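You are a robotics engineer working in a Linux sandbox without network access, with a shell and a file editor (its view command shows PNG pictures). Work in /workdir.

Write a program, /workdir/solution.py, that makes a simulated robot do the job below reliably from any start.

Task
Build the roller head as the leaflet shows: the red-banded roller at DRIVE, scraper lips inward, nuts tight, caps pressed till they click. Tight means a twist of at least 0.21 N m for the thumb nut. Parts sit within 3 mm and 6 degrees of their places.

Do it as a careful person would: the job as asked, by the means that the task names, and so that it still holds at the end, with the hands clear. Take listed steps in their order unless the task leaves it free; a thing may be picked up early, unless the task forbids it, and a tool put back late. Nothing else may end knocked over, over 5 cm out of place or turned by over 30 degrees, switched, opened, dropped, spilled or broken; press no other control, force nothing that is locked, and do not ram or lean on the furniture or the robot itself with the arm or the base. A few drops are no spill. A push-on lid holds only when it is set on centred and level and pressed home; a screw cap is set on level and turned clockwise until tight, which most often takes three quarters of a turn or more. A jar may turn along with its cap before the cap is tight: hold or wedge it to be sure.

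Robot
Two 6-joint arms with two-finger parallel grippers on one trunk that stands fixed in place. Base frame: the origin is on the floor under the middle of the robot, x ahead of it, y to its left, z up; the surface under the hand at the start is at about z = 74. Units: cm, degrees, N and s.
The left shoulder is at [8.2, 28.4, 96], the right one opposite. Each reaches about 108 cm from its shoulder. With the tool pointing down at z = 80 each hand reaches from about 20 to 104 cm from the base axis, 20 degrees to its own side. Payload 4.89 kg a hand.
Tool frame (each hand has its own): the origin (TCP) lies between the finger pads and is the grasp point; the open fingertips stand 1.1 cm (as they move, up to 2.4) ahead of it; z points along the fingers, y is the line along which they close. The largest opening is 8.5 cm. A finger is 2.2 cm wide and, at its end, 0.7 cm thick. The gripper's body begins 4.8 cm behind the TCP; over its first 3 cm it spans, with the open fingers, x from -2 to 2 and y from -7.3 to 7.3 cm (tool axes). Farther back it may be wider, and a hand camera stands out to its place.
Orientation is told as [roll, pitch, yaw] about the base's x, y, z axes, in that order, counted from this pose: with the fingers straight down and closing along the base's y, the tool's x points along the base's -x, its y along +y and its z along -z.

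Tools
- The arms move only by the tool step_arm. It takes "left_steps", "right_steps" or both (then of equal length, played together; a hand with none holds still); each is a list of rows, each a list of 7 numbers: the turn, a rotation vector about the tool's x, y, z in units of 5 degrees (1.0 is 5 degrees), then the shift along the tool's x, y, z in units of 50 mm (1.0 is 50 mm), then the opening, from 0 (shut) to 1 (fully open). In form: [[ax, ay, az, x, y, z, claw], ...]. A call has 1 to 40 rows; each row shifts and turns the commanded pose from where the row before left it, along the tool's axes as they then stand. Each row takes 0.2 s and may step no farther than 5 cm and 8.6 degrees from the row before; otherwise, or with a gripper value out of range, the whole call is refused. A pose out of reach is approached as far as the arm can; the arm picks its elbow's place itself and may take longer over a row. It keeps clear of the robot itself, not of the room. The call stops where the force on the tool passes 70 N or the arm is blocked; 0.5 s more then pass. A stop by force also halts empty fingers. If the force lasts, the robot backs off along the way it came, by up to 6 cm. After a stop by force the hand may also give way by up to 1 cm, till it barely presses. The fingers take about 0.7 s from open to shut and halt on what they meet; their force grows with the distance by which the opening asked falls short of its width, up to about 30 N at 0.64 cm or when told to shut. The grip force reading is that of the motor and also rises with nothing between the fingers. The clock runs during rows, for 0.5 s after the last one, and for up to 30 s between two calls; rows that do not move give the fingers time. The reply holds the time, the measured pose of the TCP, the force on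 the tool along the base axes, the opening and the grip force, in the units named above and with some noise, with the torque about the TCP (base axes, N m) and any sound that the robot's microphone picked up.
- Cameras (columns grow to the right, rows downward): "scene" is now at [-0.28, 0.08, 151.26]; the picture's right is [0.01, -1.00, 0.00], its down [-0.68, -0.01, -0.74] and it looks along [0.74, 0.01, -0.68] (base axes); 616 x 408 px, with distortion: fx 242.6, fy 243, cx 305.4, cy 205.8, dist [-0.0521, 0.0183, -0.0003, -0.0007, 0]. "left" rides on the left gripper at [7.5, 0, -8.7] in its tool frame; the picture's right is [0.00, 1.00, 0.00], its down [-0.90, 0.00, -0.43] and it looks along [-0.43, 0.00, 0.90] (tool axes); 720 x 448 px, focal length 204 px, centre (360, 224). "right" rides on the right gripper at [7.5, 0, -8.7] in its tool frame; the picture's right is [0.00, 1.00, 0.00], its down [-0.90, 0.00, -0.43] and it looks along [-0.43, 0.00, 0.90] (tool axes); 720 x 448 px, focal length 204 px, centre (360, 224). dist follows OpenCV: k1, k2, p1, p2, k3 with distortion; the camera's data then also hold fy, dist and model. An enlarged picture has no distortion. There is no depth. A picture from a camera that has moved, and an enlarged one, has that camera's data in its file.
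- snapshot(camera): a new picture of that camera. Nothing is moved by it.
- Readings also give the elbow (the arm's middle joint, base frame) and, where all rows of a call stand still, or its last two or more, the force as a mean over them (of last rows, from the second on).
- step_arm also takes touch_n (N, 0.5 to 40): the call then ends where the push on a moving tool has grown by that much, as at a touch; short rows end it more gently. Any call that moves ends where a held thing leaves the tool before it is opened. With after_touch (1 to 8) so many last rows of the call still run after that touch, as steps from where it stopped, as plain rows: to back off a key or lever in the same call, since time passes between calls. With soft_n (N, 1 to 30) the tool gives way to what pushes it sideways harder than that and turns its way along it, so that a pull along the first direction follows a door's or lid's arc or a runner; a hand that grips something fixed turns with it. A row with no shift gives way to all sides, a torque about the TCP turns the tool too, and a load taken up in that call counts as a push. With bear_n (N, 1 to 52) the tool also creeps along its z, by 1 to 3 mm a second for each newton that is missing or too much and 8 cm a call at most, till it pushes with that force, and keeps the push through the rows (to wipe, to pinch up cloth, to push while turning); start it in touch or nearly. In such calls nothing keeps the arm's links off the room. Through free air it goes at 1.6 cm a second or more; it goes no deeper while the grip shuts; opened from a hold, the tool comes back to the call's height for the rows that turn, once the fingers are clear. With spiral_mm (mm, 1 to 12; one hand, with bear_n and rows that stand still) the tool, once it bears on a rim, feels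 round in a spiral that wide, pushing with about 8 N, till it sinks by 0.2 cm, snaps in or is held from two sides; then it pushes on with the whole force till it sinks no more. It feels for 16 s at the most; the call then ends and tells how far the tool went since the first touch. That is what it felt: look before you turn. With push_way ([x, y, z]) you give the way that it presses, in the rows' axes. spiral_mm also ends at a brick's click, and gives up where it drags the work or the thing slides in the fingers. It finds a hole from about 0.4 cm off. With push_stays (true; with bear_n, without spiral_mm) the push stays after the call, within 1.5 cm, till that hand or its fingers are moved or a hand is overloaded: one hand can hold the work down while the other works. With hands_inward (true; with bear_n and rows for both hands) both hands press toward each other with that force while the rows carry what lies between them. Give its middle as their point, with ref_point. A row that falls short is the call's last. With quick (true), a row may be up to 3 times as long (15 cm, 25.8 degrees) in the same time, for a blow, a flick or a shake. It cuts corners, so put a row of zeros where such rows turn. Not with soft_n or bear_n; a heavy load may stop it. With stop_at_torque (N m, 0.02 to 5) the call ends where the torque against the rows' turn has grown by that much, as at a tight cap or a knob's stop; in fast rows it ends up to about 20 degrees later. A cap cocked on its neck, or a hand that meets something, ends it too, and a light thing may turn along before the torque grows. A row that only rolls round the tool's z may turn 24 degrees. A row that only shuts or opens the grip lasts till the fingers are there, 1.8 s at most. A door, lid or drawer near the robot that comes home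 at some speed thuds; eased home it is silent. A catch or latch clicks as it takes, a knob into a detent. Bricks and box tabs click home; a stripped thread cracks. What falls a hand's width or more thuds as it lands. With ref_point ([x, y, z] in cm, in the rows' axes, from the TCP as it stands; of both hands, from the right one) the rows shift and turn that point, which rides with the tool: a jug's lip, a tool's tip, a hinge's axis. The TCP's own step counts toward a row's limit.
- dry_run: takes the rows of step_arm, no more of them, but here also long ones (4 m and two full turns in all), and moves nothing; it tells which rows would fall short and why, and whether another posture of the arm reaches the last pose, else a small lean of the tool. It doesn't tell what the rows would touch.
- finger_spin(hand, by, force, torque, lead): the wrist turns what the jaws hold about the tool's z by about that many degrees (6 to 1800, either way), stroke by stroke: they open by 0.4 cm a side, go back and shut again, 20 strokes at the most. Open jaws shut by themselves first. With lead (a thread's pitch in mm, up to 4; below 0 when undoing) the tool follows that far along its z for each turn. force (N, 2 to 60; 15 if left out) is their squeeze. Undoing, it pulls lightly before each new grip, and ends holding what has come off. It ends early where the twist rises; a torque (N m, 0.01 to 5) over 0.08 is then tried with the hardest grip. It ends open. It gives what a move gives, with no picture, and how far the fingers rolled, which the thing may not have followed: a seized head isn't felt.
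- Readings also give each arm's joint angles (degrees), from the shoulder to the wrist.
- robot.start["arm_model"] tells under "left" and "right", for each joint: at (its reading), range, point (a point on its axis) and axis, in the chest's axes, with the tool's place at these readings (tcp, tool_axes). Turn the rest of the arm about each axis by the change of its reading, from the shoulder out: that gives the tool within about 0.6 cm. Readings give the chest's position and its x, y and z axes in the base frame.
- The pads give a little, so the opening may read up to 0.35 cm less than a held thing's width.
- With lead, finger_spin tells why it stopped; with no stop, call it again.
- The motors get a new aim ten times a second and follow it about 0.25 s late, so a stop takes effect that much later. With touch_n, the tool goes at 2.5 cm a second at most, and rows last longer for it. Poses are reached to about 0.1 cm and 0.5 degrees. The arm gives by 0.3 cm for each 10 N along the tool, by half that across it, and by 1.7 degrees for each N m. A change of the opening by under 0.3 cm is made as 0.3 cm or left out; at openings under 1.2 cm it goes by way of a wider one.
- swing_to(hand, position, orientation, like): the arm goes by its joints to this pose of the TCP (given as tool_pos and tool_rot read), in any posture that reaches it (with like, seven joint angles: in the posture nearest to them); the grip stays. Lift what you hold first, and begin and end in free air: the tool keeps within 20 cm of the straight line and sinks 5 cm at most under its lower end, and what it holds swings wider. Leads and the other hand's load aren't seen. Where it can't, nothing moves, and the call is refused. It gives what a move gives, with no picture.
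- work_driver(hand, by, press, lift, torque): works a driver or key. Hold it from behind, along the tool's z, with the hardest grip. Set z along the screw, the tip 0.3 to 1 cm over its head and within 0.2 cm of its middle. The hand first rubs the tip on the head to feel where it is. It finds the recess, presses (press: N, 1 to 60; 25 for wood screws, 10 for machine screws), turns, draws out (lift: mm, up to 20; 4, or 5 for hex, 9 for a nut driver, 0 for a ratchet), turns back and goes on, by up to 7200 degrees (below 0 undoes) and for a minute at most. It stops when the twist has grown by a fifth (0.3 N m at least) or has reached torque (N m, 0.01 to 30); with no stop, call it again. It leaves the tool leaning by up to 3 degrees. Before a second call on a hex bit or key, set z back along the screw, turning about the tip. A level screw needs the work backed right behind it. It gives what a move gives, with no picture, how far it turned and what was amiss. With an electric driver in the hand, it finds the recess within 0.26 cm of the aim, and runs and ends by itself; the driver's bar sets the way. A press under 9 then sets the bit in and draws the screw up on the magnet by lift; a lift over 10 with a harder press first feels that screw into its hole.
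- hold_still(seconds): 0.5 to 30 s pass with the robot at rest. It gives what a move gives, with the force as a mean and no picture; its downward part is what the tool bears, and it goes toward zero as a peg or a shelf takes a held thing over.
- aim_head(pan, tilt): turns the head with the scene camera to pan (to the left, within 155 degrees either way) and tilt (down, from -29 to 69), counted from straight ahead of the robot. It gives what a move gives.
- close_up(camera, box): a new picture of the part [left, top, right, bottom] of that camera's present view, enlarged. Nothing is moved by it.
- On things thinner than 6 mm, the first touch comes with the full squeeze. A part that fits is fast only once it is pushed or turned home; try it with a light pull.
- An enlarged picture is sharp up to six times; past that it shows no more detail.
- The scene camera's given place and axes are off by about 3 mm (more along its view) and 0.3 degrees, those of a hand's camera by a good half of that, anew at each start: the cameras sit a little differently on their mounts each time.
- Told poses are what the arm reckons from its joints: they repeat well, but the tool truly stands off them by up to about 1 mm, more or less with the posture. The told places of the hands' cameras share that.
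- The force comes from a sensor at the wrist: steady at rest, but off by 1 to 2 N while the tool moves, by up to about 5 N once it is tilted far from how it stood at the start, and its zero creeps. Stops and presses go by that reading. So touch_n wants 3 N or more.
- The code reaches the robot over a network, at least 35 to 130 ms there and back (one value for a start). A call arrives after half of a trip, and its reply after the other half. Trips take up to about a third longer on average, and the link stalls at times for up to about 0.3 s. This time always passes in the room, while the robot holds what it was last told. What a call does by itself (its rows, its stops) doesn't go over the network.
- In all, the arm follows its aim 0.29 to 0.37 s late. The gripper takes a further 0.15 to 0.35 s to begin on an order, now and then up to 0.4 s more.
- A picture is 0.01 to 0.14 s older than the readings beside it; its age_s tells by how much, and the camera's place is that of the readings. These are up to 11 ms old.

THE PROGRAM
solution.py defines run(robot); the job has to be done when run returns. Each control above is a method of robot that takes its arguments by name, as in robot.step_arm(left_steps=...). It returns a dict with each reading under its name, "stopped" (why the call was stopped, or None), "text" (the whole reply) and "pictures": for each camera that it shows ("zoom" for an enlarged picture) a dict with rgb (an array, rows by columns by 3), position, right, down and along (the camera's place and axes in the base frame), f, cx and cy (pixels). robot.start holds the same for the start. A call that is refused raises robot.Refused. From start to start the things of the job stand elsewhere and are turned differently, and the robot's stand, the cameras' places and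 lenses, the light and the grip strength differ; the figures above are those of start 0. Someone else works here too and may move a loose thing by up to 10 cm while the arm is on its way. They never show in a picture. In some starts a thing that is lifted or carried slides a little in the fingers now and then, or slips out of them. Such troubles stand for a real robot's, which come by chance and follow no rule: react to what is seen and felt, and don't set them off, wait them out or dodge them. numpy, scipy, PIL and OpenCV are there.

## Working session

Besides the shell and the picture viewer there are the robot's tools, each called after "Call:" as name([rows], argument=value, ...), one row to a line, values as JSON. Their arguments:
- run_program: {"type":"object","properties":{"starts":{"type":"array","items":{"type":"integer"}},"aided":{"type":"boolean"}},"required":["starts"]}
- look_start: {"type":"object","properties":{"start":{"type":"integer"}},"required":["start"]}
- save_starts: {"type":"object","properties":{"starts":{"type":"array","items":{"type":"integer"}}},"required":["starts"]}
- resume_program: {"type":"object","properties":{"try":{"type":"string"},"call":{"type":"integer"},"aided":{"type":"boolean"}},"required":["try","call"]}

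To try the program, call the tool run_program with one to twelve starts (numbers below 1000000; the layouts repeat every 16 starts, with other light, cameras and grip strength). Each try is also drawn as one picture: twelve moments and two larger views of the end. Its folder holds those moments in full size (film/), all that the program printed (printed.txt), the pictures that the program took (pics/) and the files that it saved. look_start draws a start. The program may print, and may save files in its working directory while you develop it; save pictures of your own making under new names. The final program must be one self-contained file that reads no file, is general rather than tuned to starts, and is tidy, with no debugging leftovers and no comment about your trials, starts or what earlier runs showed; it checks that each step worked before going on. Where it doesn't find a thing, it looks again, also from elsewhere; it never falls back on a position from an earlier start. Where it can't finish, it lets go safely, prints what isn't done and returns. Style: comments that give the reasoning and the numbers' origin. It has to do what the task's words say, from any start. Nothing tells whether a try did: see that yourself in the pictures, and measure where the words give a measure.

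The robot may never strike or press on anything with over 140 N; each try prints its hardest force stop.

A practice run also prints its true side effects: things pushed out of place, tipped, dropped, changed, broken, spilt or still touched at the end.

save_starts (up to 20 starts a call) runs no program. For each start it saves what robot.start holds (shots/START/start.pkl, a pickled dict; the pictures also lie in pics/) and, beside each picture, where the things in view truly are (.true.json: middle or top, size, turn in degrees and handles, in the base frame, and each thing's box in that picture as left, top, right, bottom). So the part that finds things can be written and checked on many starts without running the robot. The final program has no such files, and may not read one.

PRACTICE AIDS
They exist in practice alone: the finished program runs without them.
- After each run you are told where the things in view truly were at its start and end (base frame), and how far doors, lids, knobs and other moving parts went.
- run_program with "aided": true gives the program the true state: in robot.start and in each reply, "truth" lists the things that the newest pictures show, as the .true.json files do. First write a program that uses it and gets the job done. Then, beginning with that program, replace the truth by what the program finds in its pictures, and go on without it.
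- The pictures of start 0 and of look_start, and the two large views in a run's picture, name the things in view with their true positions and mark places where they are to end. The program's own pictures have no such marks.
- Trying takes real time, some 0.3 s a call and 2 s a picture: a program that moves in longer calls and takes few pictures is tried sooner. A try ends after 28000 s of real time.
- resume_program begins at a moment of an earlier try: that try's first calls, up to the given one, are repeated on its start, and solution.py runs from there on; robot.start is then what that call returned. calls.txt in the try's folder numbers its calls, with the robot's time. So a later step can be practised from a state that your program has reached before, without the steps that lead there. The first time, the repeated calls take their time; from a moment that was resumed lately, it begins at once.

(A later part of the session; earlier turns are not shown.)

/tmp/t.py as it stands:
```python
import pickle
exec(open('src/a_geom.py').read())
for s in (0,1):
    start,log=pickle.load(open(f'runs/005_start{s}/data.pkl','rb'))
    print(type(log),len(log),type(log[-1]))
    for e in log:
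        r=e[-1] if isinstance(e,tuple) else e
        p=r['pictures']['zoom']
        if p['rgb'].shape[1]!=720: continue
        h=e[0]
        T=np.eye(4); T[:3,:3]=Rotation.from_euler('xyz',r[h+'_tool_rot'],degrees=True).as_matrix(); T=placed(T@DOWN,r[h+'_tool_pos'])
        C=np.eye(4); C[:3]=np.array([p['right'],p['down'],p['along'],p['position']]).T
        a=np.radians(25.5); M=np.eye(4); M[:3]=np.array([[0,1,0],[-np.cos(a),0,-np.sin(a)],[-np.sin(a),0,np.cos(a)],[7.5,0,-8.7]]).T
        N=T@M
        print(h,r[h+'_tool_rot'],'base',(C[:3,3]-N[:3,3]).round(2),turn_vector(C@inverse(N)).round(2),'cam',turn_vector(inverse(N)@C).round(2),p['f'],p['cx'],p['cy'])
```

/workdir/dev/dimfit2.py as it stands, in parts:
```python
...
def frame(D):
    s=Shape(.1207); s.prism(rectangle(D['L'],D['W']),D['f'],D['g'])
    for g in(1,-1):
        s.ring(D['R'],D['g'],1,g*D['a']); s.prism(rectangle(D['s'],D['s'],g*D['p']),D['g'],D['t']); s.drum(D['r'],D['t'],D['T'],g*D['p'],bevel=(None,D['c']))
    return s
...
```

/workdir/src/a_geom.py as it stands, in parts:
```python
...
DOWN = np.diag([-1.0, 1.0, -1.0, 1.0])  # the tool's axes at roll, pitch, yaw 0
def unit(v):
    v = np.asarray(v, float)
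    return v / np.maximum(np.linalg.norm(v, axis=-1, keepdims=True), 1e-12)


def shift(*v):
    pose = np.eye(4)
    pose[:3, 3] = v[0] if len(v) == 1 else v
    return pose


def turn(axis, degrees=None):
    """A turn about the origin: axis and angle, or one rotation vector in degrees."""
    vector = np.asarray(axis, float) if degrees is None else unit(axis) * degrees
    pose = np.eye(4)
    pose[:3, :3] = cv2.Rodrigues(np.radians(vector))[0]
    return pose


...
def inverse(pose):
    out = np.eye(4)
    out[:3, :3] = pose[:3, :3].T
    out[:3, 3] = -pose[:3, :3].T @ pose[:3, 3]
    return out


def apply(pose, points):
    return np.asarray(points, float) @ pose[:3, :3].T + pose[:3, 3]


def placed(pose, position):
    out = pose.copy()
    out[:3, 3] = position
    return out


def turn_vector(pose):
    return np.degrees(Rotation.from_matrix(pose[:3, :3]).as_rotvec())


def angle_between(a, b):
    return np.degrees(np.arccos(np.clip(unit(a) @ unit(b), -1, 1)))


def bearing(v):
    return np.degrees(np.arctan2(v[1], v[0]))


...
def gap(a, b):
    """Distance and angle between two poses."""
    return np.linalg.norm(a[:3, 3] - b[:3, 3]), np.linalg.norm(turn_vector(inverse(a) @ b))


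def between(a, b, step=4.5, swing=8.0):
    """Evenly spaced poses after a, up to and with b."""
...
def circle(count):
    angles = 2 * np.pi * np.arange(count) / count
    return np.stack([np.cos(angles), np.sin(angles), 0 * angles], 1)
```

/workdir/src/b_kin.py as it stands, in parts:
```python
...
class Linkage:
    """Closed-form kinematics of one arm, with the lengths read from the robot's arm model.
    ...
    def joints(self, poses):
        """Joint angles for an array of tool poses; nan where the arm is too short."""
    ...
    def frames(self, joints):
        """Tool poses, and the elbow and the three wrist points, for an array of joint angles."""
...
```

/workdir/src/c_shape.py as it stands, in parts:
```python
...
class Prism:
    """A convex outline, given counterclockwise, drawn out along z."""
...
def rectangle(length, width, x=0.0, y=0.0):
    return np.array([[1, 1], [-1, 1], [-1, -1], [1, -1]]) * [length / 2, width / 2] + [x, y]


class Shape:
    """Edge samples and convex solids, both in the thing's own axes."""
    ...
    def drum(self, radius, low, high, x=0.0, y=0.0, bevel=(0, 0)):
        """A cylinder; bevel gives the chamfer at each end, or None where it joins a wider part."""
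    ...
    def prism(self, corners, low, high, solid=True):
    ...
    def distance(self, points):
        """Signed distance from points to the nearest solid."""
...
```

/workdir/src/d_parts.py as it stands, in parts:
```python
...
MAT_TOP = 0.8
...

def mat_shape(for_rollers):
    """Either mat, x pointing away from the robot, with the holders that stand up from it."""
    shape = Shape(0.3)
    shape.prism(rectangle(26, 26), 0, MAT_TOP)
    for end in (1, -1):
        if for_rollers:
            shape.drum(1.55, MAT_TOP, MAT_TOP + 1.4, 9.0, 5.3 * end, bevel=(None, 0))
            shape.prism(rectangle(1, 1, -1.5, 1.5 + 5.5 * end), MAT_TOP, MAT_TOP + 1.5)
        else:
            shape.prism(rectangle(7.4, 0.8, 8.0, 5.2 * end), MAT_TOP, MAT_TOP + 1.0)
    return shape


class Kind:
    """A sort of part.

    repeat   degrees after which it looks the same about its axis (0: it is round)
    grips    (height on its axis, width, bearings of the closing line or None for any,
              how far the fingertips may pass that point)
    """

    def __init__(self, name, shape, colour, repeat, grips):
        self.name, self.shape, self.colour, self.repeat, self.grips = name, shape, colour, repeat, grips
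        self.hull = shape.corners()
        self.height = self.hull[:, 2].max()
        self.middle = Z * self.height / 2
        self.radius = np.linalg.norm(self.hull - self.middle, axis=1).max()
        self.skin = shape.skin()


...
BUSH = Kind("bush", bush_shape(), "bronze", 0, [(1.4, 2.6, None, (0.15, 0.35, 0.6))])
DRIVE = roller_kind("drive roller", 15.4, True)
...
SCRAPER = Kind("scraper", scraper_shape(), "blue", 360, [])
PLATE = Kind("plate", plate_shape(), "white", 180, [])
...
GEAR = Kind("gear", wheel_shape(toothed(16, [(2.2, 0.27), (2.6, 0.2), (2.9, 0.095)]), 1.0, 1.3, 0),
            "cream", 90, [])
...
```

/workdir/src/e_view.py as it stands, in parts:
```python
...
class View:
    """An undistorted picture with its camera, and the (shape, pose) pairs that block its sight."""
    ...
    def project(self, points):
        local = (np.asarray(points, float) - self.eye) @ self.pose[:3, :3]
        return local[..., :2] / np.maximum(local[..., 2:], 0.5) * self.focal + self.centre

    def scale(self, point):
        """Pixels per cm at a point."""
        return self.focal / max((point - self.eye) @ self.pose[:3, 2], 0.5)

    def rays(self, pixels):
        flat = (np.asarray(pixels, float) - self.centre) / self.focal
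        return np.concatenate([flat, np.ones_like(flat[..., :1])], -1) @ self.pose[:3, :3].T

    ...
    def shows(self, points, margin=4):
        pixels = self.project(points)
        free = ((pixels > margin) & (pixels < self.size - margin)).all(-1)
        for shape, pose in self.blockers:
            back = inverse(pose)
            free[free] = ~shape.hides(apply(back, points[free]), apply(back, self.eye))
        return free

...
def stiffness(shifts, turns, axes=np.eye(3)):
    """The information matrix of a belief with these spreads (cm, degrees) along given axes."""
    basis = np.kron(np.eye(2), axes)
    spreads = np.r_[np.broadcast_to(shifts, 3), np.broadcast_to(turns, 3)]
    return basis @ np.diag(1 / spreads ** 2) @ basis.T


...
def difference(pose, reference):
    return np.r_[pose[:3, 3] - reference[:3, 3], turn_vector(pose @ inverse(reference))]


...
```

```bash
cd /workdir && sed -i "s/p=r\['pictures'\]\['zoom'\]/p=r['pictures'].get('zoom')/; s/if p\['rgb'\].shape\[1\]!=720: continue/if p is None or p['rgb'].shape[1]!=720: continue/; s/h=e\[0\]/h=r['hand']/" /tmp/t.py && python /tmp/t.py; python dev/t3.py | tail -1 | cut -c1-400; tail -25 runs/005_start0/solution.py
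```

```text
<class 'list'> 13 <class 'dict'>
[(1312.2, 982.1, 376.7, (411, 616, 3)), (1352.4, 388.6, 379.0, (411, 616, 3)), (1322.7, -211.7, 377.5, (411, 616, 3)), (1272.7, -784.2, 373.5, (411, 616, 3)), (1310.5, 981.6, -15.6, (411, 616, 3)), (1350.5, 388.5, -18.4, (411, 616, 3)), (1320.1, -211.3, -16.4, (411, 616, 3)), (1271.1, -783.2, -12.1, (411, 616, 3))]
def run(robot):
    s=robot.start; cmd={h:tool(s,h) for h in HANDS}; kin={h:Linkage(h,s) for h in HANDS}
    def go(h,T,**kw):
        r=robot.step_arm(**{h+'_steps':rows(cmd[h],between(cmd[h],T))},**kw); cmd[h]=T
        e=inverse(T)@tool(r,h); r2=robot.hold_still(seconds=0.5); e2=inverse(T)@tool(r2,h)
        print(h,np.round(e[:3,3],2),np.round(turn_vector(e),1),'->',np.round(e2[:3,3],2),np.round(turn_vector(e2),1),np.round(kin[h].joints(tool(r2,h))-np.array(r2[h+'_joint angles'])[[0,1,3,4,5,6]],1),r['stopped'])
        return r2
    log=[]
    go('left',placed(DOWN,[42,56,104])); r=go('right',placed(DOWN,[42,-56,104]))
    log.append(robot.snapshot(camera='scene'))
    p=log[0]['pictures']['scene']
    C=np.array([p['right'],p['down'],p['along']])
    P=np.array([[x,y,z] for x,z in((58,74),(112,92)) for y in(-66,66)])-p['position']; v=P@C.T; uv=v[:,:2]/v[:,2:]*p['f']+[p['cx'],p['cy']]
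    lo,hi=uv.min(0),uv.max(0); W,H=616/5,408/5
    for y in np.arange(lo[1],hi[1],H-2):
        for x in np.arange(lo[0],hi[0],W-2):
            x=min(max(x,0),616-W)
            log.append(robot.close_up(camera='scene',box=[float(x),float(y),float(x+W),float(y+H)]))
    for h,sg in(('left',1),('right',-1)):
        for (x,y,yaw,tilt) in((66,40,0,0),(72,10,-25,-10),(84,30,0,-20)):
            r=go(h,placed(turn(Z,yaw*sg)@turn(Y,tilt)@DOWN,[x,y*sg,98]))
            z=robot.close_up(camera=h,box=[180,50,540,274]); z['reading']=r; z['hand']=h; log.append(z)
            q=z['pictures']['zoom']; T=tool(r,h); print('  cam',np.round(apply(inverse(T),q['position']),2),np.round(T[:3,:3].T@q['along'],4),np.round(T[:3,:3].T@q['right'],4),q['f'],q['cx'],q['cy'])
        go(h,placed(DOWN,[42,56*sg,104]))
    pickle.dump((s,log),open('data.pkl','wb'))Traceback (most recent call last):
  File "/tmp/t.py", line 11, in <module>
    T=np.eye(4); T[:3,:3]=Rotation.from_euler('xyz',r[h+'_tool_rot'],degrees=True).as_matrix(); T=placed(T@DOWN,r[h+'_tool_pos'])
                                                    ~^^^^^^^^^^^^^^^
KeyError: 'left_tool_rot'
Traceback (most recent call last):
  File "/workdir/dev/t3.py", line 19, in <module>
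    s,log=pickle.load(open('runs/005_start1/data.pkl','rb')); cv2.imwrite('dev/a.png',mosaic(log)[...,::-1])
                                                                                      ~~~~~~^^^^^
  File "/workdir/dev/t3.py", line 17, in mosaic
    x,y=int(round(cx-p['cx'])),int(round(cy-p['cy'])); h,w=p['rgb'].shape[:2]; im[y:y+h,x:x+w]=p['rgb']
                                                                               ~~^^^^^^^^^^^^^
ValueError: could not broadcast input array from shape (411,616,3) into shape (410,616,3)
```

View /workdir/dev/a.png

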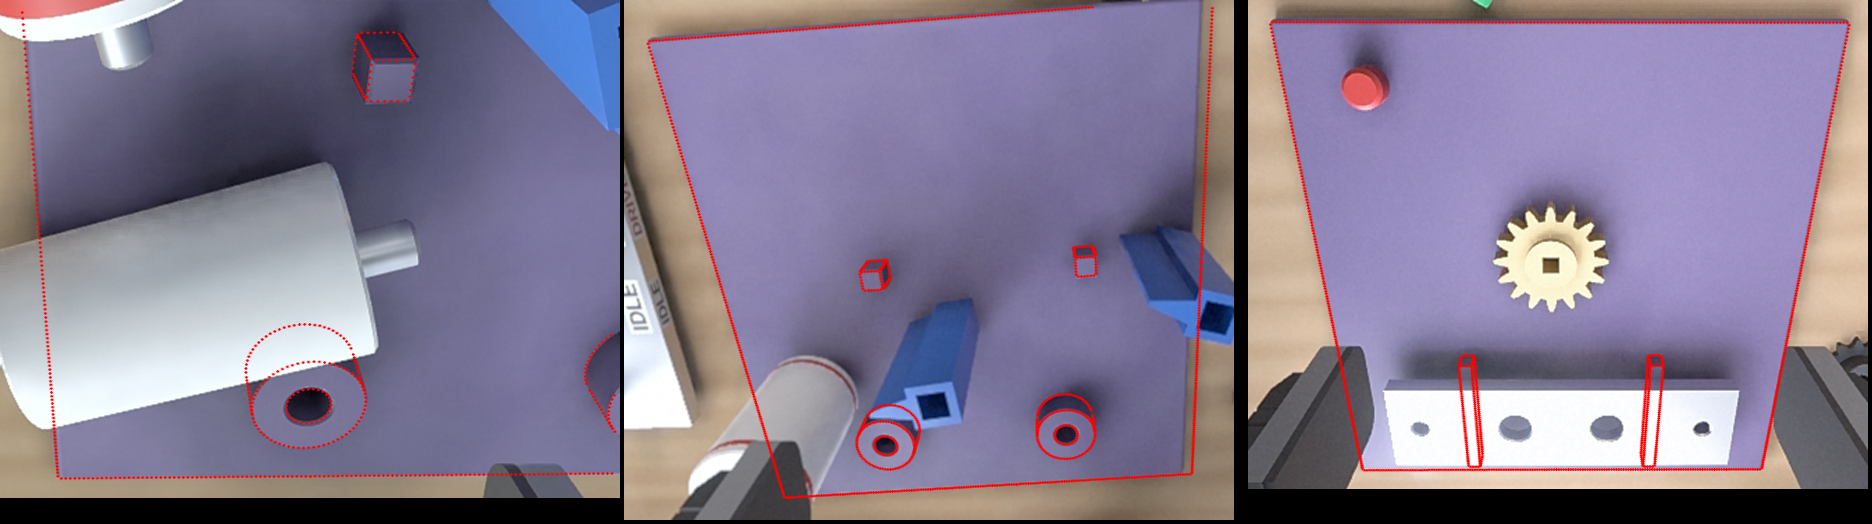

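```bash
cd /workdir && sed -i "s/h=r\['hand'\]/h=r['hand']; r=r['reading']/" /tmp/t.py && python /tmp/t.py
```

```text
<class 'list'> 13 <class 'dict'>
left [0.0, 0.0, 0.0] base [-0.07  0.05  0.11] [-0.06 -0.03  0.08] cam [-0.03 -0.02 -0.1 ] 408.1 360.0 348.0
left [0.0, -10.1, -25.0] base [-0.07  0.04  0.07] [-0.05 -0.05  0.08] cam [-0.07  0.02 -0.08] 408.1 360.0 348.0
left [0.2, -19.9, -0.2] base [-0.06  0.04  0.09] [-0.05 -0.03  0.02] cam [-0.03 -0.02 -0.05] 408.1 360.0 348.0
right [0.0, 0.0, 0.0] base [ 0.06  0.12 -0.05] [-0.01 -0.05  0.  ] cam [-0.05 -0.01 -0.  ] 408.1 360.0 348.0
right [0.1, -10.2, 25.0] base [ 0.03  0.09 -0.03] [-0.05 -0.03 -0.  ] cam [-0.01 -0.05 -0.03] 408.1 360.0 348.0
right [-0.1, -20.1, 0.0] base [ 0.07  0.11 -0.03] [-0.   -0.04  0.03] cam [-0.04  0.02 -0.02] 408.1 360.0 348.0
<class 'list'> 15 <class 'dict'>
left [0.0, 0.0, 0.0] base [ 0.04 -0.04  0.1 ] [-0.02  0.01  0.03] cam [ 0.01 -0.01 -0.04] 408.1 360.0 348.0
left [-0.2, -9.9, -24.7] base [ 0.06 -0.02  0.08] [-0.01 -0.05 -0.02] cam [-0.05 -0.    0.03] 408.1 360.0 348.0
left [0.0, -19.9, -0.2] base [ 0.04 -0.    0.11] [-0.03  0.03 -0.02] cam [ 0.03 -0.03 -0.01] 408.1 360.0 348.0
right [0.0, 0.0, 0.0] base [-0.08 -0.11 -0.03] [ 0.05 -0.01  0.02] cam [-0.01  0.06  0.01] 408.1 360.0 348.0
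right [0.2, -10.2, 24.8] base [-0.05 -0.13 -0.05] [-0.05 -0.02  0.06] cam [ 0.01 -0.01 -0.08] 408.1 360.0 348.0
right [0.2, -20.0, -0.1] base [-0.08 -0.11 -0.04] [-0.03  0.02 -0.02] cam [ 0.02 -0.04 -0.  ] 408.1 360.0 348.0
```

```bash
cd /workdir && cat > src/f_body.py <<'E'
# ---------------------------------------------------------------------------
# The robot's own body.  The finger linkage was measured in pictures of the gripper.
# ---------------------------------------------------------------------------

FULL_OPENING = 8.5
PAD = 1.1  # half the width of a finger
LENS = shift(7.5, 0, -8.7) @ turn(Y, -25.5) @ turn(Z, 90)  # the hand camera in the tool's axes
SIDEWAYS = turn(X + Y + Z, 120)  # for outlines drawn in the tool's y and z


def fingertip(opening):
    """How far the tips stand ahead of the TCP: the fingers swing on 5.75 cm links."""
    return np.sqrt(5.75 ** 2 - (opening / 2 - 0.57) ** 2) - 3.3


def finger_links(opening):
    """One finger's links as (end, end, half width, half thickness), the ends in y and z."""
    y, tip, shut = opening / 2, fingertip(opening), 1 - opening / FULL_OPENING
    inner, outer = (y + 0.75, tip - 4.45), (y + 2.55, tip - 5.1)
    knuckle = (6.2 - 0.7 * shut, 2.4 * shut - 8.7)
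    return [(inner, (1.3, -7.75), 1.95, 0.65), (inner, outer, 1.35, 0.75),
            (outer, knuckle, 1.35, 0.8), (knuckle, (3.1, -8.4), 1.35, 0.9)]


@functools.lru_cache(maxsize=None)
def hand_balls(opening):
    """Balls (x, y, z, radius) that fill the hand.  The pads are bare points, to be exact."""
    finger = [(x, opening / 2 + side * (0.75 + 0.19 * back), fingertip(opening) - back, 0)
              for back in (0, 0.6, 1.3, 2.1, 2.9, 3.7) for side in (0, 1)
              for x in np.linspace(-PAD, PAD, 4 if back < 1 else 3)]
    for a, b, half, radius in finger_links(opening):
        finger += [(x, *point, radius) for point in np.linspace(a, b, 4)
                   for x in (radius - half, half - radius)]
    body = [(x, y, -8.4, 1.7) for x in (-2, 0, 2) for y in (-2, 0, 2)]
    body += [(0, 0, z, 4.6) for z in (-11.5, -14.5, -18)]
    body += [(-4.6, y, z, 2.0) for y in (-1.2, 1.2) for z in (-9.4, -12)]
    body += [(8.7, 0, -10.1, 2.5), (5.8, 0, -11, 2.2)]  # the camera and its bracket
    return np.concatenate([finger, np.array(finger) * [1, -1, 1, 1], body])


@functools.lru_cache(maxsize=None)
def finger_shape(opening):
    """Both fingers as they block the hand camera's sight, drawn 2 mm larger, in SIDEWAYS axes."""
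    y, tip = opening / 2, fingertip(opening)
    pieces = [([(y - 0.12, tip + 0.2), (y - 0.12, tip - 4.4), (y + 1.8, tip - 4.4),
                (y + 0.95, tip + 0.2)], PAD)]
    for a, b, half, radius in finger_links(opening):
        along = unit(np.subtract(b, a)) * (radius + 0.1)
        across = along @ [[0, 1], [-1, 0]]
        pieces.append(([a - along - across, b + along - across, b + along + across,
                        a - along + across], half))
    shape = Shape()
    for corners, half in pieces:
        for outline in (np.array(corners), np.array(corners)[::-1] * [-1, 1]):
            shape.solids.append(Prism(outline, -half - 0.2, half + 0.2))
    return shape


def carried(poses, balls):
    """The same balls at each of several poses: an array of poses by balls by 4."""
    out = np.empty((len(poses), len(balls), 4), np.float32)
    out[..., :3] = balls[:, :3] @ poses[:, :3, :3].transpose(0, 2, 1) + poses[:, None, :3, 3]
    out[..., 3] = balls[:, 3]
    return out


def arm_balls(linkage, joints):
    """Balls along the forearm and round the three wrist housings, for an array of postures."""
    mix = np.array([[0.45, 0.55, 0, 0], [0.3, 0.7, 0, 0], [0.15, 0.85, 0, 0], [0, 1, 0, 0],
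                    [0, 0.5, 0.5, 0], [0, 0, 1, 0], [0, 0, 0.5, 0.5], [0, 0, 0, 1]])
    centres = mix @ linkage.frames(joints)[1]
    radii = np.broadcast_to([5.5, 5.5, 5.5, 7.2, 5.5, 7.2, 5.5, 7.2], centres.shape[:-1])
    return np.concatenate([centres, radii[..., None]], -1).astype(np.float32)


E
cat > src/g_bench.py <<'E'
# ---------------------------------------------------------------------------
# What stands where
# ---------------------------------------------------------------------------

TABLE = 74.0  # the task's figure; the hand cameras refine it
AMPLE = 4.0  # gaps wider than this are not told apart


class Trouble(Exception):
    """A step did not work; it may be tried again."""


class Thing:
    def __init__(self, kind, pose):
        self.kind, self.pose = kind, pose
        self.built = False

    @property
    def middle(self):
        return apply(self.pose, self.kind.middle)

    @property
    def tilt(self):
        return angle_between(self.pose[:3, 2], Z)

    def hull(self):
        return apply(self.pose, self.kind.hull)

    def gaps(self, balls):
        """For each row of balls, the least distance to this thing."""
        hull = self.hull()
        near = np.ones(balls.shape[:-1], bool)
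        for axis, (low, high) in enumerate(zip(hull.min(0), hull.max(0))):
            near &= abs(balls[..., axis] - (low + high) / 2) - balls[..., 3] < (high - low) / 2 + AMPLE
        gaps = np.full(near.shape, AMPLE, np.float32)
        if near.any():
            close = balls[near]
            gaps[near] = self.kind.shape.distance(apply(inverse(self.pose), close[:, :3])) - close[:, 3]
        return np.minimum(gaps.min(-1), AMPLE)


class Bench:
    """The table with the frame, the parts, and the fixtures that must only be kept clear of."""

    def __init__(self):
        self.height = TABLE
        self.frame = None
        self.parts, self.fixtures = [], []

    def things(self, without=()):
        return [thing for thing in [self.frame, *self.parts, *self.fixtures]
                if thing is not None and thing not in without]

    def gaps(self, balls, without=()):
        """Gaps between rows of balls and the table, then each thing near them."""
        gaps = [np.minimum((balls[..., 2] - balls[..., 3]).min(-1) - self.height, AMPLE)]
        flat = balls.reshape(-1, 4)
        low, high = (flat[:, :3] - flat[:, 3:]).min(0), (flat[:, :3] + flat[:, 3:]).max(0)
        for thing in self.things(without):
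            hull = thing.hull()
            if (hull.min(0) < high + AMPLE).all() and (hull.max(0) > low - AMPLE).all():
                gaps.append(thing.gaps(balls))
        return np.array(gaps)


E
cat > src/h_arm.py <<'E'
# ---------------------------------------------------------------------------
# Moving an arm
# ---------------------------------------------------------------------------

def tool_pose(reply, hand):
    pose = shift(reply[f"{hand}_tool_pos"])
    pose[:3, :3] = Rotation.from_euler("xyz", reply[f"{hand}_tool_rot"], degrees=True).as_matrix()
    return pose @ DOWN


class Link:
    """The robot, and the newest readings that it gave."""

    def __init__(self, robot):
        self.robot, self.reply = robot, robot.start

    def call(self, control, **arguments):
        self.reply = getattr(self.robot, control)(**arguments)
        return self.reply


class Arm:
    """One arm with its gripper and camera.

    Rows count from the commanded pose, so that is kept in aim.  load is the thing in the
    fingers and grasp its pose in the tool's axes.
    """

    def __init__(self, link, hand, bench):
        self.link, self.hand, self.bench = link, hand, bench
        self.linkage = Linkage(hand, link.robot.start)
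        self.aim, self.claw = self.pose, FULL_OPENING
        self.load, self.grasp = None, None
        self.lens = LENS
        # Beside the robot and short of the table, where the head camera sees past the arm.
        self.rest = placed(DOWN, [42, 56 * self.linkage.side, bench.height + 30])

    @property
    def pose(self):
        return tool_pose(self.link.reply, self.hand)

    @property
    def opening(self):
        return self.link.reply[f"{self.hand}_opening"]

    @property
    def force(self):
        return np.array(self.link.reply[f"{self.hand}_contact_force"])

    @property
    def torque(self):
        return np.array(self.link.reply[f"{self.hand}_ft_torque"])

    def follow(self, poses, **options):
        """Goes through these poses, one a row; False if the robot stopped short."""
        for first in range(0, len(poses), 40):
            rows = []
            for pose in poses[first:first + 40]:
                step = inverse(self.aim) @ pose
                rows.append([*turn_vector(step) / 5, *step[:3, 3] / 5, self.claw / FULL_OPENING])
                self.aim = pose
            reply = self.link.call("step_arm", **{f"{self.hand}_steps": np.array(rows).tolist()},
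                                   **options)
            if reply["stopped"] or "bear_n" in options or "soft_n" in options:
                self.aim = self.pose
            if self.load:
                self.load.pose = self.pose @ self.grasp
            if reply["stopped"]:
                return False
        return True

    def line(self, goal, step=4.5, swing=8.0, **options):
        return self.follow(between(self.aim, goal, step, swing), **options)

    def wait(self, rows=2):
        self.follow([self.aim] * rows)

    def open_to(self, opening):
        self.claw = float(np.clip(opening, 0, FULL_OPENING))
        self.wait(1)

    def reaches(self, poses):
        return self.linkage.usable(self.linkage.joints(poses))

    def gaps(self, poses, opening=None, load=None, without=()):
        """The bench's gaps to this arm at each pose; load holds more points that ride along."""
        poses = np.asarray(poses)
        balls = hand_balls(round(self.opening if opening is None else opening, 1))
        if load is not None:
            balls = np.concatenate([balls, np.c_[load, np.zeros(len(load))]])
        limbs = arm_balls(self.linkage, np.nan_to_num(self.linkage.joints(poses)))
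        return self.bench.gaps(np.concatenate([carried(poses, balls), limbs], 1), without)

    def room(self, poses):
        """The least gap at each pose, with the fingers and the load as they are."""
        load = apply(self.grasp, self.load.kind.skin) if self.load else None
        return self.gaps(poses, load=load, without=[self.load]).min(0)

    def raised(self, pose, rise):
        """That pose higher up, drawn toward the shoulder as far as the reach demands."""
        inward = unit((self.linkage.base - pose[:3, 3]) * [1, 1, 0])
        poses = np.array([shift(rise * Z + draw * inward) @ pose for draw in np.arange(0, 16, 0.5)])
        usable = self.reaches(poses)
        return poses[usable.argmax()] if usable.any() else None

    def sweep(self, a, b):
        """Poses from a to b as the joints turn evenly, which never leaves their range."""
        ends = self.linkage.joints([a, b])
        count = 1
        while True:
            poses = list(self.linkage.frames(np.linspace(*ends, count + 1))[0][1:-1]) + [b]
            worst = max(max(distance / 4.5, angle / 8) for distance, angle in map(gap, [a] + poses, poses))
            if worst <= 1:
                return poses
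            count = max(count + 1, int(count * worst))

    def route(self, goal):
        """The lowest way up, across and down that keeps 3 cm off everything between its ends."""
        if not self.reaches(goal):
            raise Trouble("a pose is out of reach")
        start, best = self.aim, (-np.inf, None)
        ends = self.room([start, goal]) - 0.3
        rises = (0, 3, 6, 10, 15, 21)
        for up, down in sorted(itertools.product(rises, rises), key=sum):
            a = self.raised(start, up) if up else start
            b = self.raised(goal, down)
            if a is None or b is None or np.isnan(self.linkage.joints(a)).any():
                continue
            # The arm lags behind its aim; a still row at each corner keeps it from cutting it.
            legs = [between(start, a) + [a] if up else [], self.sweep(a, b),
                    [b] + between(b, goal) if down else []]
            poses = [pose for leg in legs for pose in leg]
            dense = np.array([pose for pair in zip([start] + poses, poses) for pose in between(*pair, 1.5)])
            away = np.linalg.norm(dense[:, None, :3, 3] - np.array([start, goal])[:, :3, 3], axis=-1)
            spare = (self.room(dense) - np.minimum((ends + 0.2 * away).min(1), 3.0)).min()
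            if spare >= 0:
                return poses
            best = max(best, (spare, poses), key=lambda pair: pair[0])
        if best[0] < -0.4:
            raise Trouble("no free way for the arm")
        return best[1]

    def travel(self, goal):
        """Goes to a pose round everything known, and comes to rest there."""
        if not self.follow(self.route(goal) + [goal] * 2):
            raise Trouble("the arm was stopped on its way")

    def park(self):
        if gap(self.aim, self.rest)[0] > 1:
            self.travel(self.rest)

    def look(self, points, margin=1.0):
        """A close-up from the hand camera of these points and margin cm round them."""
        base = self.link.robot.start["pictures"][self.hand]
        whole = View(base["rgb"], self.pose @ self.lens, base["f"], (base["cx"], base["cy"]))
        pixels = np.clip(whole.project(points), 0, whole.size)
        span = np.ptp(pixels, axis=0) + 2 * margin * whole.scale(np.mean(points, 0))
        half = whole.size / 2 * np.clip((span / whole.size).max(), 1 / 6, 1)
        middle = np.clip((pixels.min(0) + pixels.max(0)) / 2, half, whole.size - half)
        box = np.r_[middle - half, middle + half].tolist()
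        picture = self.link.call("close_up", camera=self.hand, box=box)["pictures"]["zoom"]
        blockers = [(finger_shape(round(self.opening, 1)), self.pose @ SIDEWAYS)]
        if self.load:
            self.load.pose = self.pose @ self.grasp
        return View(picture["rgb"], self.pose @ self.lens, picture["f"],
                    (picture["cx"] - 0.5, picture["cy"] - 0.5), blockers)


E
sed -i '1s/.*/import functools\nimport itertools/' src/a_geom.py
python - <<'E'
s=open('/workdir/src/d_parts.py').read()
a=s.index('def mat_shape'); b=s.index('class Kind')
s=s[:a]+'''def mat_shape(for_rollers):
    """Either mat, x pointing away from the robot, with the holders that stand up from it."""
    shape = Shape(0.3)
    shape.prism(rectangle(26, 25 if for_rollers else 26), 0, MAT_TOP)
    for end in (1, -1):
        if for_rollers:
            shape.drum(1.64, MAT_TOP, 2.6, 8.4, 5.15 * end, bevel=(None, 0))
            shape.prism(rectangle(1, 1, -1.5, 1.2 + 5.4 * end), MAT_TOP, 2.6)
        else:
            shape.prism(rectangle(7.4, 0.7, 8.0, 5.25 * end), MAT_TOP, MAT_TOP + 1.0)
    return shape


'''+s[b:]
open('/workdir/src/d_parts.py','w').write(s)
E
cat > dev/rec.py <<'E'


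# ==== development wrapper: records every call for offline replay ====
import pickle as _pk, time as _tm, traceback as _tb, builtins as _bi
class _Rec:
    def __init__(s, robot):
        s._r = robot; s.start = robot.start; s.Refused = robot.Refused; s.f = open('rec.pkl', 'wb'); s.n = 0
        s._put('start', {}, robot.start)
    def _put(s, name, kw, r):
        q = dict(r); q['pictures'] = {k: {**p, 'rgb': cv2.imencode('.png', p['rgb'])[1]} for k, p in r.get('pictures', {}).items()}
        _pk.dump((name, kw, q), s.f); s.f.flush()
    def __getattr__(s, name):
        def f(**kw):
            s.n += 1
            r = getattr(s._r, name)(**kw); s._put(name, kw, r); s.last = r; return r
        return f
_log = None; _rec = None
def LOG(*a):
    print(f"[{_rec.n} t{getattr(_rec,'last',_rec.start)['t']:.0f} c{_tm.process_time():.0f}]", *a, file=_log, flush=True)
_main = run
def run(robot):
    global _log, _rec
    np.set_printoptions(precision=2, suppress=True, linewidth=200)
    _log = open('log.txt', 'w'); _rec = _Rec(robot)
    try: _main(_rec)
    except Exception:
        LOG(_tb.format_exc()); print('CRASH', _tb.format_exc()[-400:])
    LOG('end')
E
cat > dev/build.sh <<'E'
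#!/bin/bash
# build.sh final | build.sh [extra files after src, e.g. experiments]
cd /workdir
if [ "$1" = final ]; then cat src/*.py | grep -v '^ *LOG(' > solution.py
else cat src/*.py "$@" dev/rec.py > solution.py; fi
python -m py_compile solution.py && wc -l solution.py
E
chmod +x dev/build.sh
cat > dev/env.py <<'E'
import glob,pickle,json,sys,time,os
import numpy as np
np.set_printoptions(precision=2, suppress=True, linewidth=200)
def LOG(*a): print(*a)
for _f in sorted(glob.glob('/workdir/src/*.py')): exec(compile(open(_f).read(),_f,'exec'))
def records(d):
    if not os.path.isdir(d): d=sorted(glob.glob(f'/workdir/runs/{d}*'))[-1]
    f=open(d+'/rec.pkl','rb')
    while True:
        try: yield pickle.load(f)
        except (EOFError,pickle.UnpicklingError): return
def decoded(r): return {**r,'pictures':{k:{**p,'rgb':cv2.imdecode(p['rgb'],1)} for k,p in r['pictures'].items()}}
def overlay(v,things,k=1,gamma=1,col=(0,0,255)):
    im=cv2.resize(np.uint8(255*(v.rgb[...,::-1]/255)**gamma),None,fx=k,fy=k,interpolation=cv2.INTER_CUBIC)
    for shape,pose in things:
        for p in v.outline(shape,pose,600)[1]: cv2.circle(im,tuple(np.round(((p+.5)*k-.5)*8).astype(int)),5,col,-1,cv2.LINE_AA,3)
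    return im
def grid(ims,cols,out='dev/a.png',size=None):
    w,h=size or (max(i.shape[1] for i in ims),max(i.shape[0] for i in ims)); o=[]
    for i in ims:
        k=min(w/i.shape[1],h/i.shape[0]); i=cv2.resize(i,None,fx=k,fy=k,interpolation=cv2.INTER_AREA if k<1 else cv2.INTER_CUBIC)[:h,:w]
        c=np.zeros((h,w,3),np.uint8); c[:i.shape[0],:i.shape[1]]=i; o.append(c)
    while len(o)%cols: o.append(o[0]*0)
    cv2.imwrite(out,np.vstack([np.hstack(o[i:i+cols]) for i in range(0,len(o),cols)]))
E
cat > /tmp/t.py <<'E'
exec(open('dev/env.py').read())
print(LENS, SIDEWAYS, fingertip(8.54), fingertip(1.14), fingertip(0), len(hand_balls(3.0)), [len(k.skin) for k in (BUSH,DRIVE,SCRAPER,PLATE,GEAR)])
# finger blockers over a picture
s=pickle.load(open('shots/3/start.pkl','rb')); p=s['pictures']['left']; T=tool_pose(s,'left')
v=View(p['rgb'],T@LENS,p['f'],(p['cx']-.5,p['cy']-.5),[(finger_shape(8.5),T@SIDEWAYS)])
g=np.stack(np.meshgrid(np.arange(720),np.arange(448)),-1).reshape(-1,2)
ok=v.shows(v.eye+v.rays(g)*40,-1).reshape(448,720)
im=p['rgb'][...,::-1].copy(); im=np.uint8(255*(im/255)**.6); im[cv2.Canny(np.uint8(ok)*255,50,100)>0]=(0,0,255)
for b in hand_balls(8.5):
    if b[3]==0: cv2.circle(im,tuple(np.round(v.project(apply(T,b[:3]))).astype(int)),1,(0,255,0),-1)
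cv2.imwrite('dev/a.png',im)
E
python /tmp/t.py
```

```text
[[ 0.   -0.9  -0.43  7.5 ]
 [ 1.    0.    0.    0.  ]
 [ 0.   -0.43  0.9  -8.7 ]
 [ 0.    0.    0.    1.  ]] [[-0.  0.  1.  0.]
 [ 1. -0.  0.  0.]
 [ 0.  1. -0.  0.]
 [ 0.  0.  0.  1.]] 1.101420225336363 2.45 2.4216780755299405 162 [64, 233, 176, 156, 176]
```

View /workdir/dev/a.png

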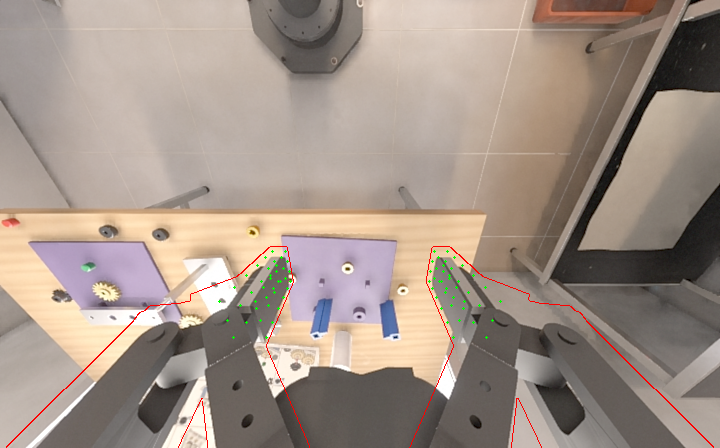

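```bash
cd /workdir && python - <<'E'
s=open('src/f_body.py').read()
s=s.replace("body = [(x, y, -8.4, 1.7)","body = [(x, y, -7.9, 1.7)")
s=s.replace("""(y + 0.95, tip + 0.2)], PAD)]""","""(y + 0.95, tip + 0.2)], PAD), (rectangle(4, 6, 2, -9.2), 3.0)]""")
open('src/f_body.py','w').write(s)
E
cat > src/i_head.py <<'E'
class Head:
    """The head camera.  It sees the whole table, but places things only to about 1 cm."""

    FOCAL = 1400.0  # about six times the widest lens, the most that is still sharp

    def __init__(self, link):
        self.link, self.error = link, np.eye(4)
        link.call("aim_head", pan=0.0, tilt=42.0)
        self.picture = link.call("snapshot", camera="scene")["pictures"]["scene"]
        self.told = np.eye(4)
        self.told[:3] = np.array([self.picture[key] for key in ("right", "down", "along", "position")]).T

    def look(self, points):
        """One sharp picture of these points, put together from close-ups."""
        whole, size = self.picture, np.array(self.picture["rgb"].shape[1::-1])
        pose = self.error @ self.told
        pixels = View(whole["rgb"], pose, self.FOCAL, (0, 0)).project(points)
        low, span = np.floor(pixels.min(0)), np.ptp(pixels, axis=0).astype(int)
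        counts = np.ceil(span / (0.95 * size)).astype(int)
        matrix = np.array([[whole["f"], 0, whole["cx"]], [0, whole.get("fy", whole["f"]), whole["cy"]],
                           [0, 0, 1]])
        canvas = np.zeros((span[1], span[0], 3), np.uint8)
        for cell in itertools.product(*map(range, counts)):
            middle = low + span * (np.array(cell) + 0.5) / counts
            rays = np.c_[(middle + [[-0.5], [0.5]] * size) / self.FOCAL, [1, 1]]
            box = cv2.projectPoints(rays, np.zeros(3), np.zeros(3), matrix, whole.get("dist"))[0][:, 0]
            box += np.maximum(-box[0], 0) - np.maximum(box[1] - size, 0)
            tile = self.link.call("close_up", camera="scene", box=box.ravel().tolist())["pictures"]["zoom"]
            zoom = self.FOCAL / tile["f"]
            corner = -low - zoom * (np.array([tile["cx"], tile["cy"]]) - 0.5)
            cv2.warpAffine(tile["rgb"], np.c_[zoom * np.eye(2), corner], span, canvas,
                           cv2.INTER_LINEAR, cv2.BORDER_TRANSPARENT)
        return View(canvas, pose, self.FOCAL, -low)


E
cat > dev/x1.py <<'E'
def keep(store,tag,v,**kw):
    store.append(dict(tag=tag,png=cv2.imencode('.png',v.rgb)[1],pose=v.pose,f=v.focal,c=v.centre,**kw))
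def run(robot):
    link=Link(robot); bench=Bench(); arms={h:Arm(link,h,bench) for h in HANDS}; S=[]
    for a in arms.values(): a.park()
    head=Head(link)
    v=head.look([(x,y,z) for x,z in((56,74),(114,90)) for y in(-70,70)]); keep(S,'scene',v,truth=link.reply.get('truth'))
    T=robot.start['truth']; f=[t for t in T if 'frame' in t['name']][0]
    F=placed(turn(Z,f['yaw']),[*f['centre'][:2],74]); bench.frame=Thing(FRAME,F)
    for h,a in arms.items():
        out=unit((F[:3,3]-a.linkage.base)*[1,1,0]); yaw=bearing(out)
        P=F[:3,3]-out*8; P[2]=98; 
        while not a.reaches(placed(DOWN,P+out*1.5)): P=P-out
        for roll in (0,-80,-160,80,160):
            a.travel(placed(turn(Z,yaw+roll)@DOWN,P))
            keep(S,'cal',a.look(bench.frame.hull()),hand=h,tool=a.pose,aim=a.aim,truth=link.reply.get('truth'))
            LOG(h,roll,difference(a.pose,a.aim))
        for dy in (12,36):
          for x in (70,84):
            P=np.array([x,dy*a.linkage.side,98.])
            a.travel(placed(turn(Z,bearing(P-a.linkage.base))@turn(Y,-10)@DOWN,P))
            c=P*[1,1,0]+[4,0,74]
            keep(S,'wide',a.look([c+[-10,-14,0],c+[10,14,0]]),hand=h,tool=a.pose,aim=a.aim,truth=link.reply.get('truth'))
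            LOG(h,x,dy,difference(a.pose,a.aim))
        a.park()
    import pickle; pickle.dump((T,S),open('views.pkl','wb'))
E
dev/build.sh dev/x1.py
```

```text
1074 solution.py
```

Call:
run_program(starts=[18], aided=true)

```text
start 18: the program crashed; ended at 8 s after 12 calls; force stops 0; side effects: none; picture: runs/007_start18/film.png
truly, at the start (base frame, cm): roller head frame middle [76.6, 0.1, 81.3], turned 151.0 degrees; bronze bush middle [77.2, 37.0, 75.7], turned -96.0 degrees; bronze bush middle [98.4, 30.7, 74.9], turned -111.0 degrees; bronze bush middle [76.4, 21.1, 75.7], turned -143.0 degrees; bronze bush middle [64.2, 32.9, 74.9], turned 7.0 degrees; idle roller middle [95.7, 41.6, 81.5], turned -109.0 degrees; roller scraper middle [79.3, 44.4, 78.8], turned 22.0 degrees; nylon gear middle [89.3, -51.1, 74.7], turned 154.0 degrees; drive roller middle [97.2, 15.6, 76.5], turned -173.0 degrees; roller scraper middle [75.7, 31.3, 79.6], turned 89.0 degrees; nylon gear middle [78.2, -34.4, 75.5], turned -11.0 degrees; bearing plate middle [88.7, -29.5, 76.3], turned -90.0 degrees; chain sprocket middle [69.5, -40.0, 75.5], turned 9.0 degrees; thumb nut middle [72.8, -12.2, 74.8], turned 37.0 degrees; green shaft cap middle [64.0, -30.7, 74.7], turned 102.0 degrees; thumb nut middle [62.6, -22.7, 74.8], turned -53.0 degrees
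truly, at the end (base frame, cm): roller head frame middle [76.6, 0.1, 81.3], turned 151.0 degrees; bronze bush middle [77.2, 37.0, 75.7], turned -96.0 degrees; bronze bush middle [98.4, 30.7, 74.9], turned -111.0 degrees; bronze bush middle [76.4, 21.1, 75.7], turned -143.0 degrees; bronze bush middle [64.2, 32.9, 74.9], turned 7.0 degrees; idle roller middle [95.7, 41.6, 81.5], turned -109.0 degrees; roller scraper middle [79.3, 44.4, 78.8], turned 22.0 degrees; nylon gear middle [89.3, -51.1, 74.7], turned 154.0 degrees; drive roller middle [97.2, 15.6, 76.5], turned -173.0 degrees; roller scraper middle [75.7, 31.3, 79.6], turned 89.0 degrees; nylon gear middle [78.2, -34.4, 75.5], turned -11.0 degrees; bearing plate middle [88.7, -29.5, 76.3], turned -90.0 degrees; chain sprocket middle [69.5, -40.0, 75.5], turned 9.0 degrees; thumb nut middle [72.8, -12.2, 74.8], turned 37.0 degrees; green shaft cap middle [64.0, -30.7, 74.7], turned 102.0 degrees; thumb nut middle [62.6, -22.7, 74.8], turned -53.0 degrees
Traceback (most recent call last):
  File "solution.py", line 1071, in run
    try: _main(_rec)
         ~~~~~^^^^^^
  File "solution.py", line 1035, in run
    a.travel(placed(turn(Z,yaw+roll)@DOWN,P))
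    ~~~~~~~~^^^^^^^^^^^^^^^^^^^^^^^^^^^^^^^^^
  File "solution.py", line 962, in travel
    if not self.follow(self.route(goal) + [goal] * 2):
                       ~~~~~~~~~~^^^^^^
  File "solution.py", line 939, in route
    ends = self.room([start, goal]) - 0.3
           ~~~~~~~~~^^^^^^^^^^^^^^^
  File "solution.py", line 914, in room
    return self.gaps(poses, load=load, without=[self.load]).min(0)
           ~~~~~~~~~^^^^^^^^^^^^^^^^^^^^^^^^^^^^^^^^^^^^^^^
  File "solution.py", line 905, in gaps
    balls = hand_balls(round(self.opening if opening is None else opening, 1))
                             ^^^^^^^^^^^^
  File "solution.py", line 861, in opening
    return self.link.reply[f"{self.hand}_opening"]
           ~~~~~~~~~~~~~~~^^^^^^^^^^^^^^^^^^^^^^^^
KeyError: 'left_opening'

During handling of the above exception, another exception occurred:

Traceback (most recent call last):
  File "solution.py", line 1073, in run
    LOG(_tb.format_exc()); print('CRASH', _tb.format_exc()[-400:])
    ~~~^^^^^^^^^^^^^^^^^^
  File "solution.py", line 1065, in LOG
    print(f"[{_rec.n} t{getattr(_rec,'last',_rec.start)['t']:.0f} c{_tm.process_time():.0f}]", *a, file=_log, flush=True)
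                        ~~~~~~~~~~~~~~~~~~~~~~~~~~~~~~~^^^^^
KeyError: 't'
```

```bash
cd /workdir && python - <<'E'
s=open('src/h_arm.py').read()
s=s.replace("""        self.robot, self.reply = robot, robot.start

    def call(self, control, **arguments):
        self.reply = getattr(self.robot, control)(**arguments)
        return self.reply""","""        self.robot, self.reply = robot, dict(robot.start)

    def call(self, control, **arguments):
        reply = getattr(self.robot, control)(**arguments)
        self.reply.update(reply)  # pictures come without readings
        return reply""")
open('src/h_arm.py','w').write(s)
s=open('dev/rec.py').read()
s=s.replace("s.last = r; return r","s.t = r.get('t', s.t); return r").replace("s.n = 0","s.n = 0; s.t = 0").replace("getattr(_rec,'last',_rec.start)['t']","_rec.t")
open('dev/rec.py','w').write(s)
E
dev/build.sh dev/x1.py
```

```text
1075 solution.py
```

Call:
run_program(starts=[18], aided=true)

```text
start 18: the program ran to its end; ended at 84 s after 50 calls; force stops 0; side effects: none; picture: runs/008_start18/film.png
truly, at the start (base frame, cm): roller head frame middle [76.6, 0.1, 81.3], turned 151.0 degrees; bronze bush middle [77.2, 37.0, 75.7], turned -96.0 degrees; bronze bush middle [98.4, 30.7, 74.9], turned -111.0 degrees; bronze bush middle [76.4, 21.1, 75.7], turned -143.0 degrees; bronze bush middle [64.2, 32.9, 74.9], turned 7.0 degrees; idle roller middle [95.7, 41.6, 81.5], turned -109.0 degrees; roller scraper middle [79.3, 44.4, 78.8], turned 22.0 degrees; nylon gear middle [89.3, -51.1, 74.7], turned 154.0 degrees; drive roller middle [97.2, 15.6, 76.5], turned -173.0 degrees; roller scraper middle [75.7, 31.3, 79.6], turned 89.0 degrees; nylon gear middle [78.2, -34.4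, 75.5], turned -11.0 degrees; bearing plate middle [88.7, -29.5, 76.3], turned -90.0 degrees; chain sprocket middle [69.5, -40.0, 75.5], turned 9.0 degrees; thumb nut middle [72.8, -12.2, 74.8], turned 37.0 degrees; green shaft cap middle [64.0, -30.7, 74.7], turned 102.0 degrees; thumb nut middle [62.6, -22.7, 74.8], turned -53.0 degrees
truly, at the end (base frame, cm): roller head frame middle [76.6, 0.1, 81.3], turned 151.0 degrees; bronze bush middle [77.2, 37.0, 75.7], turned -96.0 degrees; bronze bush middle [98.4, 30.7, 74.9], turned -111.0 degrees; bronze bush middle [76.4, 21.1, 75.7], turned -143.0 degrees; bronze bush middle [64.2, 32.9, 74.9], turned 7.0 degrees; idle roller middle [95.7, 41.6, 81.5], turned -109.0 degrees; roller scraper middle [79.3, 44.4, 78.8], turned 22.0 degrees; nylon gear middle [89.3, -51.1, 74.7], turned 154.0 degrees; drive roller middle [97.2, 15.6, 76.5], turned -173.0 degrees; roller scraper middle [75.7, 31.3, 79.6], turned 89.0 degrees; nylon gear middle [78.2, -34.4, 75.5], turned -11.0 degrees; bearing plate middle [88.7, -29.5, 76.3], turned -90.0 degrees; chain sprocket middle [69.5, -40.0, 75.5], turned 9.0 degrees; thumb nut middle [72.8, -12.2, 74.8], turned 37.0 degrees; green shaft cap middle [64.0, -30.7, 74.7], turned 102.0 degrees; thumb nut middle [62.6, -22.7, 74.8], turned -53.0 degrees
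```

```bash
cd /workdir && cat runs/008_start18/log.txt | head -12; cat >> dev/env.py <<'E'
def loadviews(d):
    T,S=pickle.load(open(sorted(glob.glob(f'/workdir/runs/{d}*'))[-1]+'/views.pkl','rb'))
    for e in S:
        e['view']=View(cv2.imdecode(e['png'],1),e['pose'],e['f'],e['c'],[(finger_shape(8.5),e['tool']@SIDEWAYS)] if 'tool' in e else [])
    return T,S
E
cat > /tmp/t.py <<'E'
exec(open('dev/env.py').read())
T,S=loadviews('008'); cv2.imwrite('dev/b.png',S[0]['view'].rgb[...,::-1]); print(S[0]['view'].size, len(S[0]['truth']))
f=[t for t in T if 'frame' in t['name']][0]; F=placed(turn(Z,f['yaw']),[*f['centre'][:2],74]); ims=[]
for e in S:
    if e['tag']=='cal':
        v=e['view']; r=Fit(FRAME.shape,F,[v],.4,stiffness(.5,2)); print(e['hand'],difference(r.pose,F),round(r.score,2),round(r.share,2),np.sqrt(np.diag(np.linalg.inv(r.information))).round(3)*10); ims.append(overlay(v,[(FRAME.shape,r.pose)]))
grid(ims[:6],3,size=(600,374))
E
python /tmp/t.py
```

```text
[14 t12 c1] left 0 [ 0.03 -0.02  0.01 -0.05 -0.09  0.38]
[16 t16 c1] left -80 [ 0.04 -0.02 -0.02 -0.15  0.16  0.08]
[18 t19 c1] left -160 [ 0.09 -0.02  0.01  0.    0.    0.18]
[20 t27 c1] left 80 [ 0.07 -0.01  0.    0.15 -0.13  0.08]
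[22 t30 c1] left 160 [ 0.08 -0.03  0.01  0.09  0.2  -0.11]
[24 t35 c1] left 70 12 [ 0.04  0.02  0.02  0.14 -0.17 -0.05]
[26 t37 c1] left 84 12 [-0.02  0.03 -0.06 -0.16 -0.15  0.12]
[28 t40 c1] left 70 36 [-0.03  0.04  0.   -0.    0.    0.05]
[30 t42 c1] left 84 36 [ 0.01 -0.02 -0.02  0.1  -0.01  0.12]
[33 t50 c1] right 0 [ 0.07  0.01 -0.06  0.    0.   -0.  ]
[35 t54 c1] right -80 [ 0.08 -0.02 -0.04 -0.08 -0.07 -0.  ]
[37 t57 c1] right -160 [ 0.09 -0.01 -0.04 -0.01  0.14  0.1 ]
[2095  640] 16
left [0.14 0.14 0.08 0.04 0.05 0.35] 0.9 1.0 [0.19 0.15 0.36 0.88 1.   0.54]
left [ 0.14 -0.15  0.08  0.08  0.    0.35] 0.82 1.0 [0.1  0.1  0.2  0.63 0.62 0.46]
left [-0.15 -0.21  0.08  0.07  0.02  0.28] 0.84 0.98 [0.15 0.14 0.36 1.01 1.16 0.65]
left [-0.1   0.2   0.06  0.09 -0.15  0.26] 0.75 1.0 [0.12 0.07 0.21 0.58 0.67 0.46]
left [-0.26 -0.1   0.1  -0.01  0.04  0.38] 0.79 0.98 [0.16 0.13 0.38 0.96 1.28 0.64]
right [-0.21 -0.09 -0.15 -0.06  0.27  0.62] 0.79 1.0 [0.16 0.12 0.3  0.96 0.9  0.81]
right [-0.11  0.12  0.    0.26  0.14  0.57] 0.82 0.85 [0.2  0.11 0.47 0.94 1.08 0.74]
right [ 0.12  0.06 -0.06  0.1  -0.24  0.54] 0.81 1.0 [0.1  0.08 0.21 0.55 0.76 0.32]
right [-0.01 -0.19 -0.14 -0.19 -0.08  0.53] 0.7 1.0 [0.14 0.14 0.29 0.99 1.08 1.  ]
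right [ 0.15 -0.06 -0.06 -0.08 -0.34  0.57] 0.78 1.0 [0.14 0.11 0.32 0.78 1.05 0.5 ]
```

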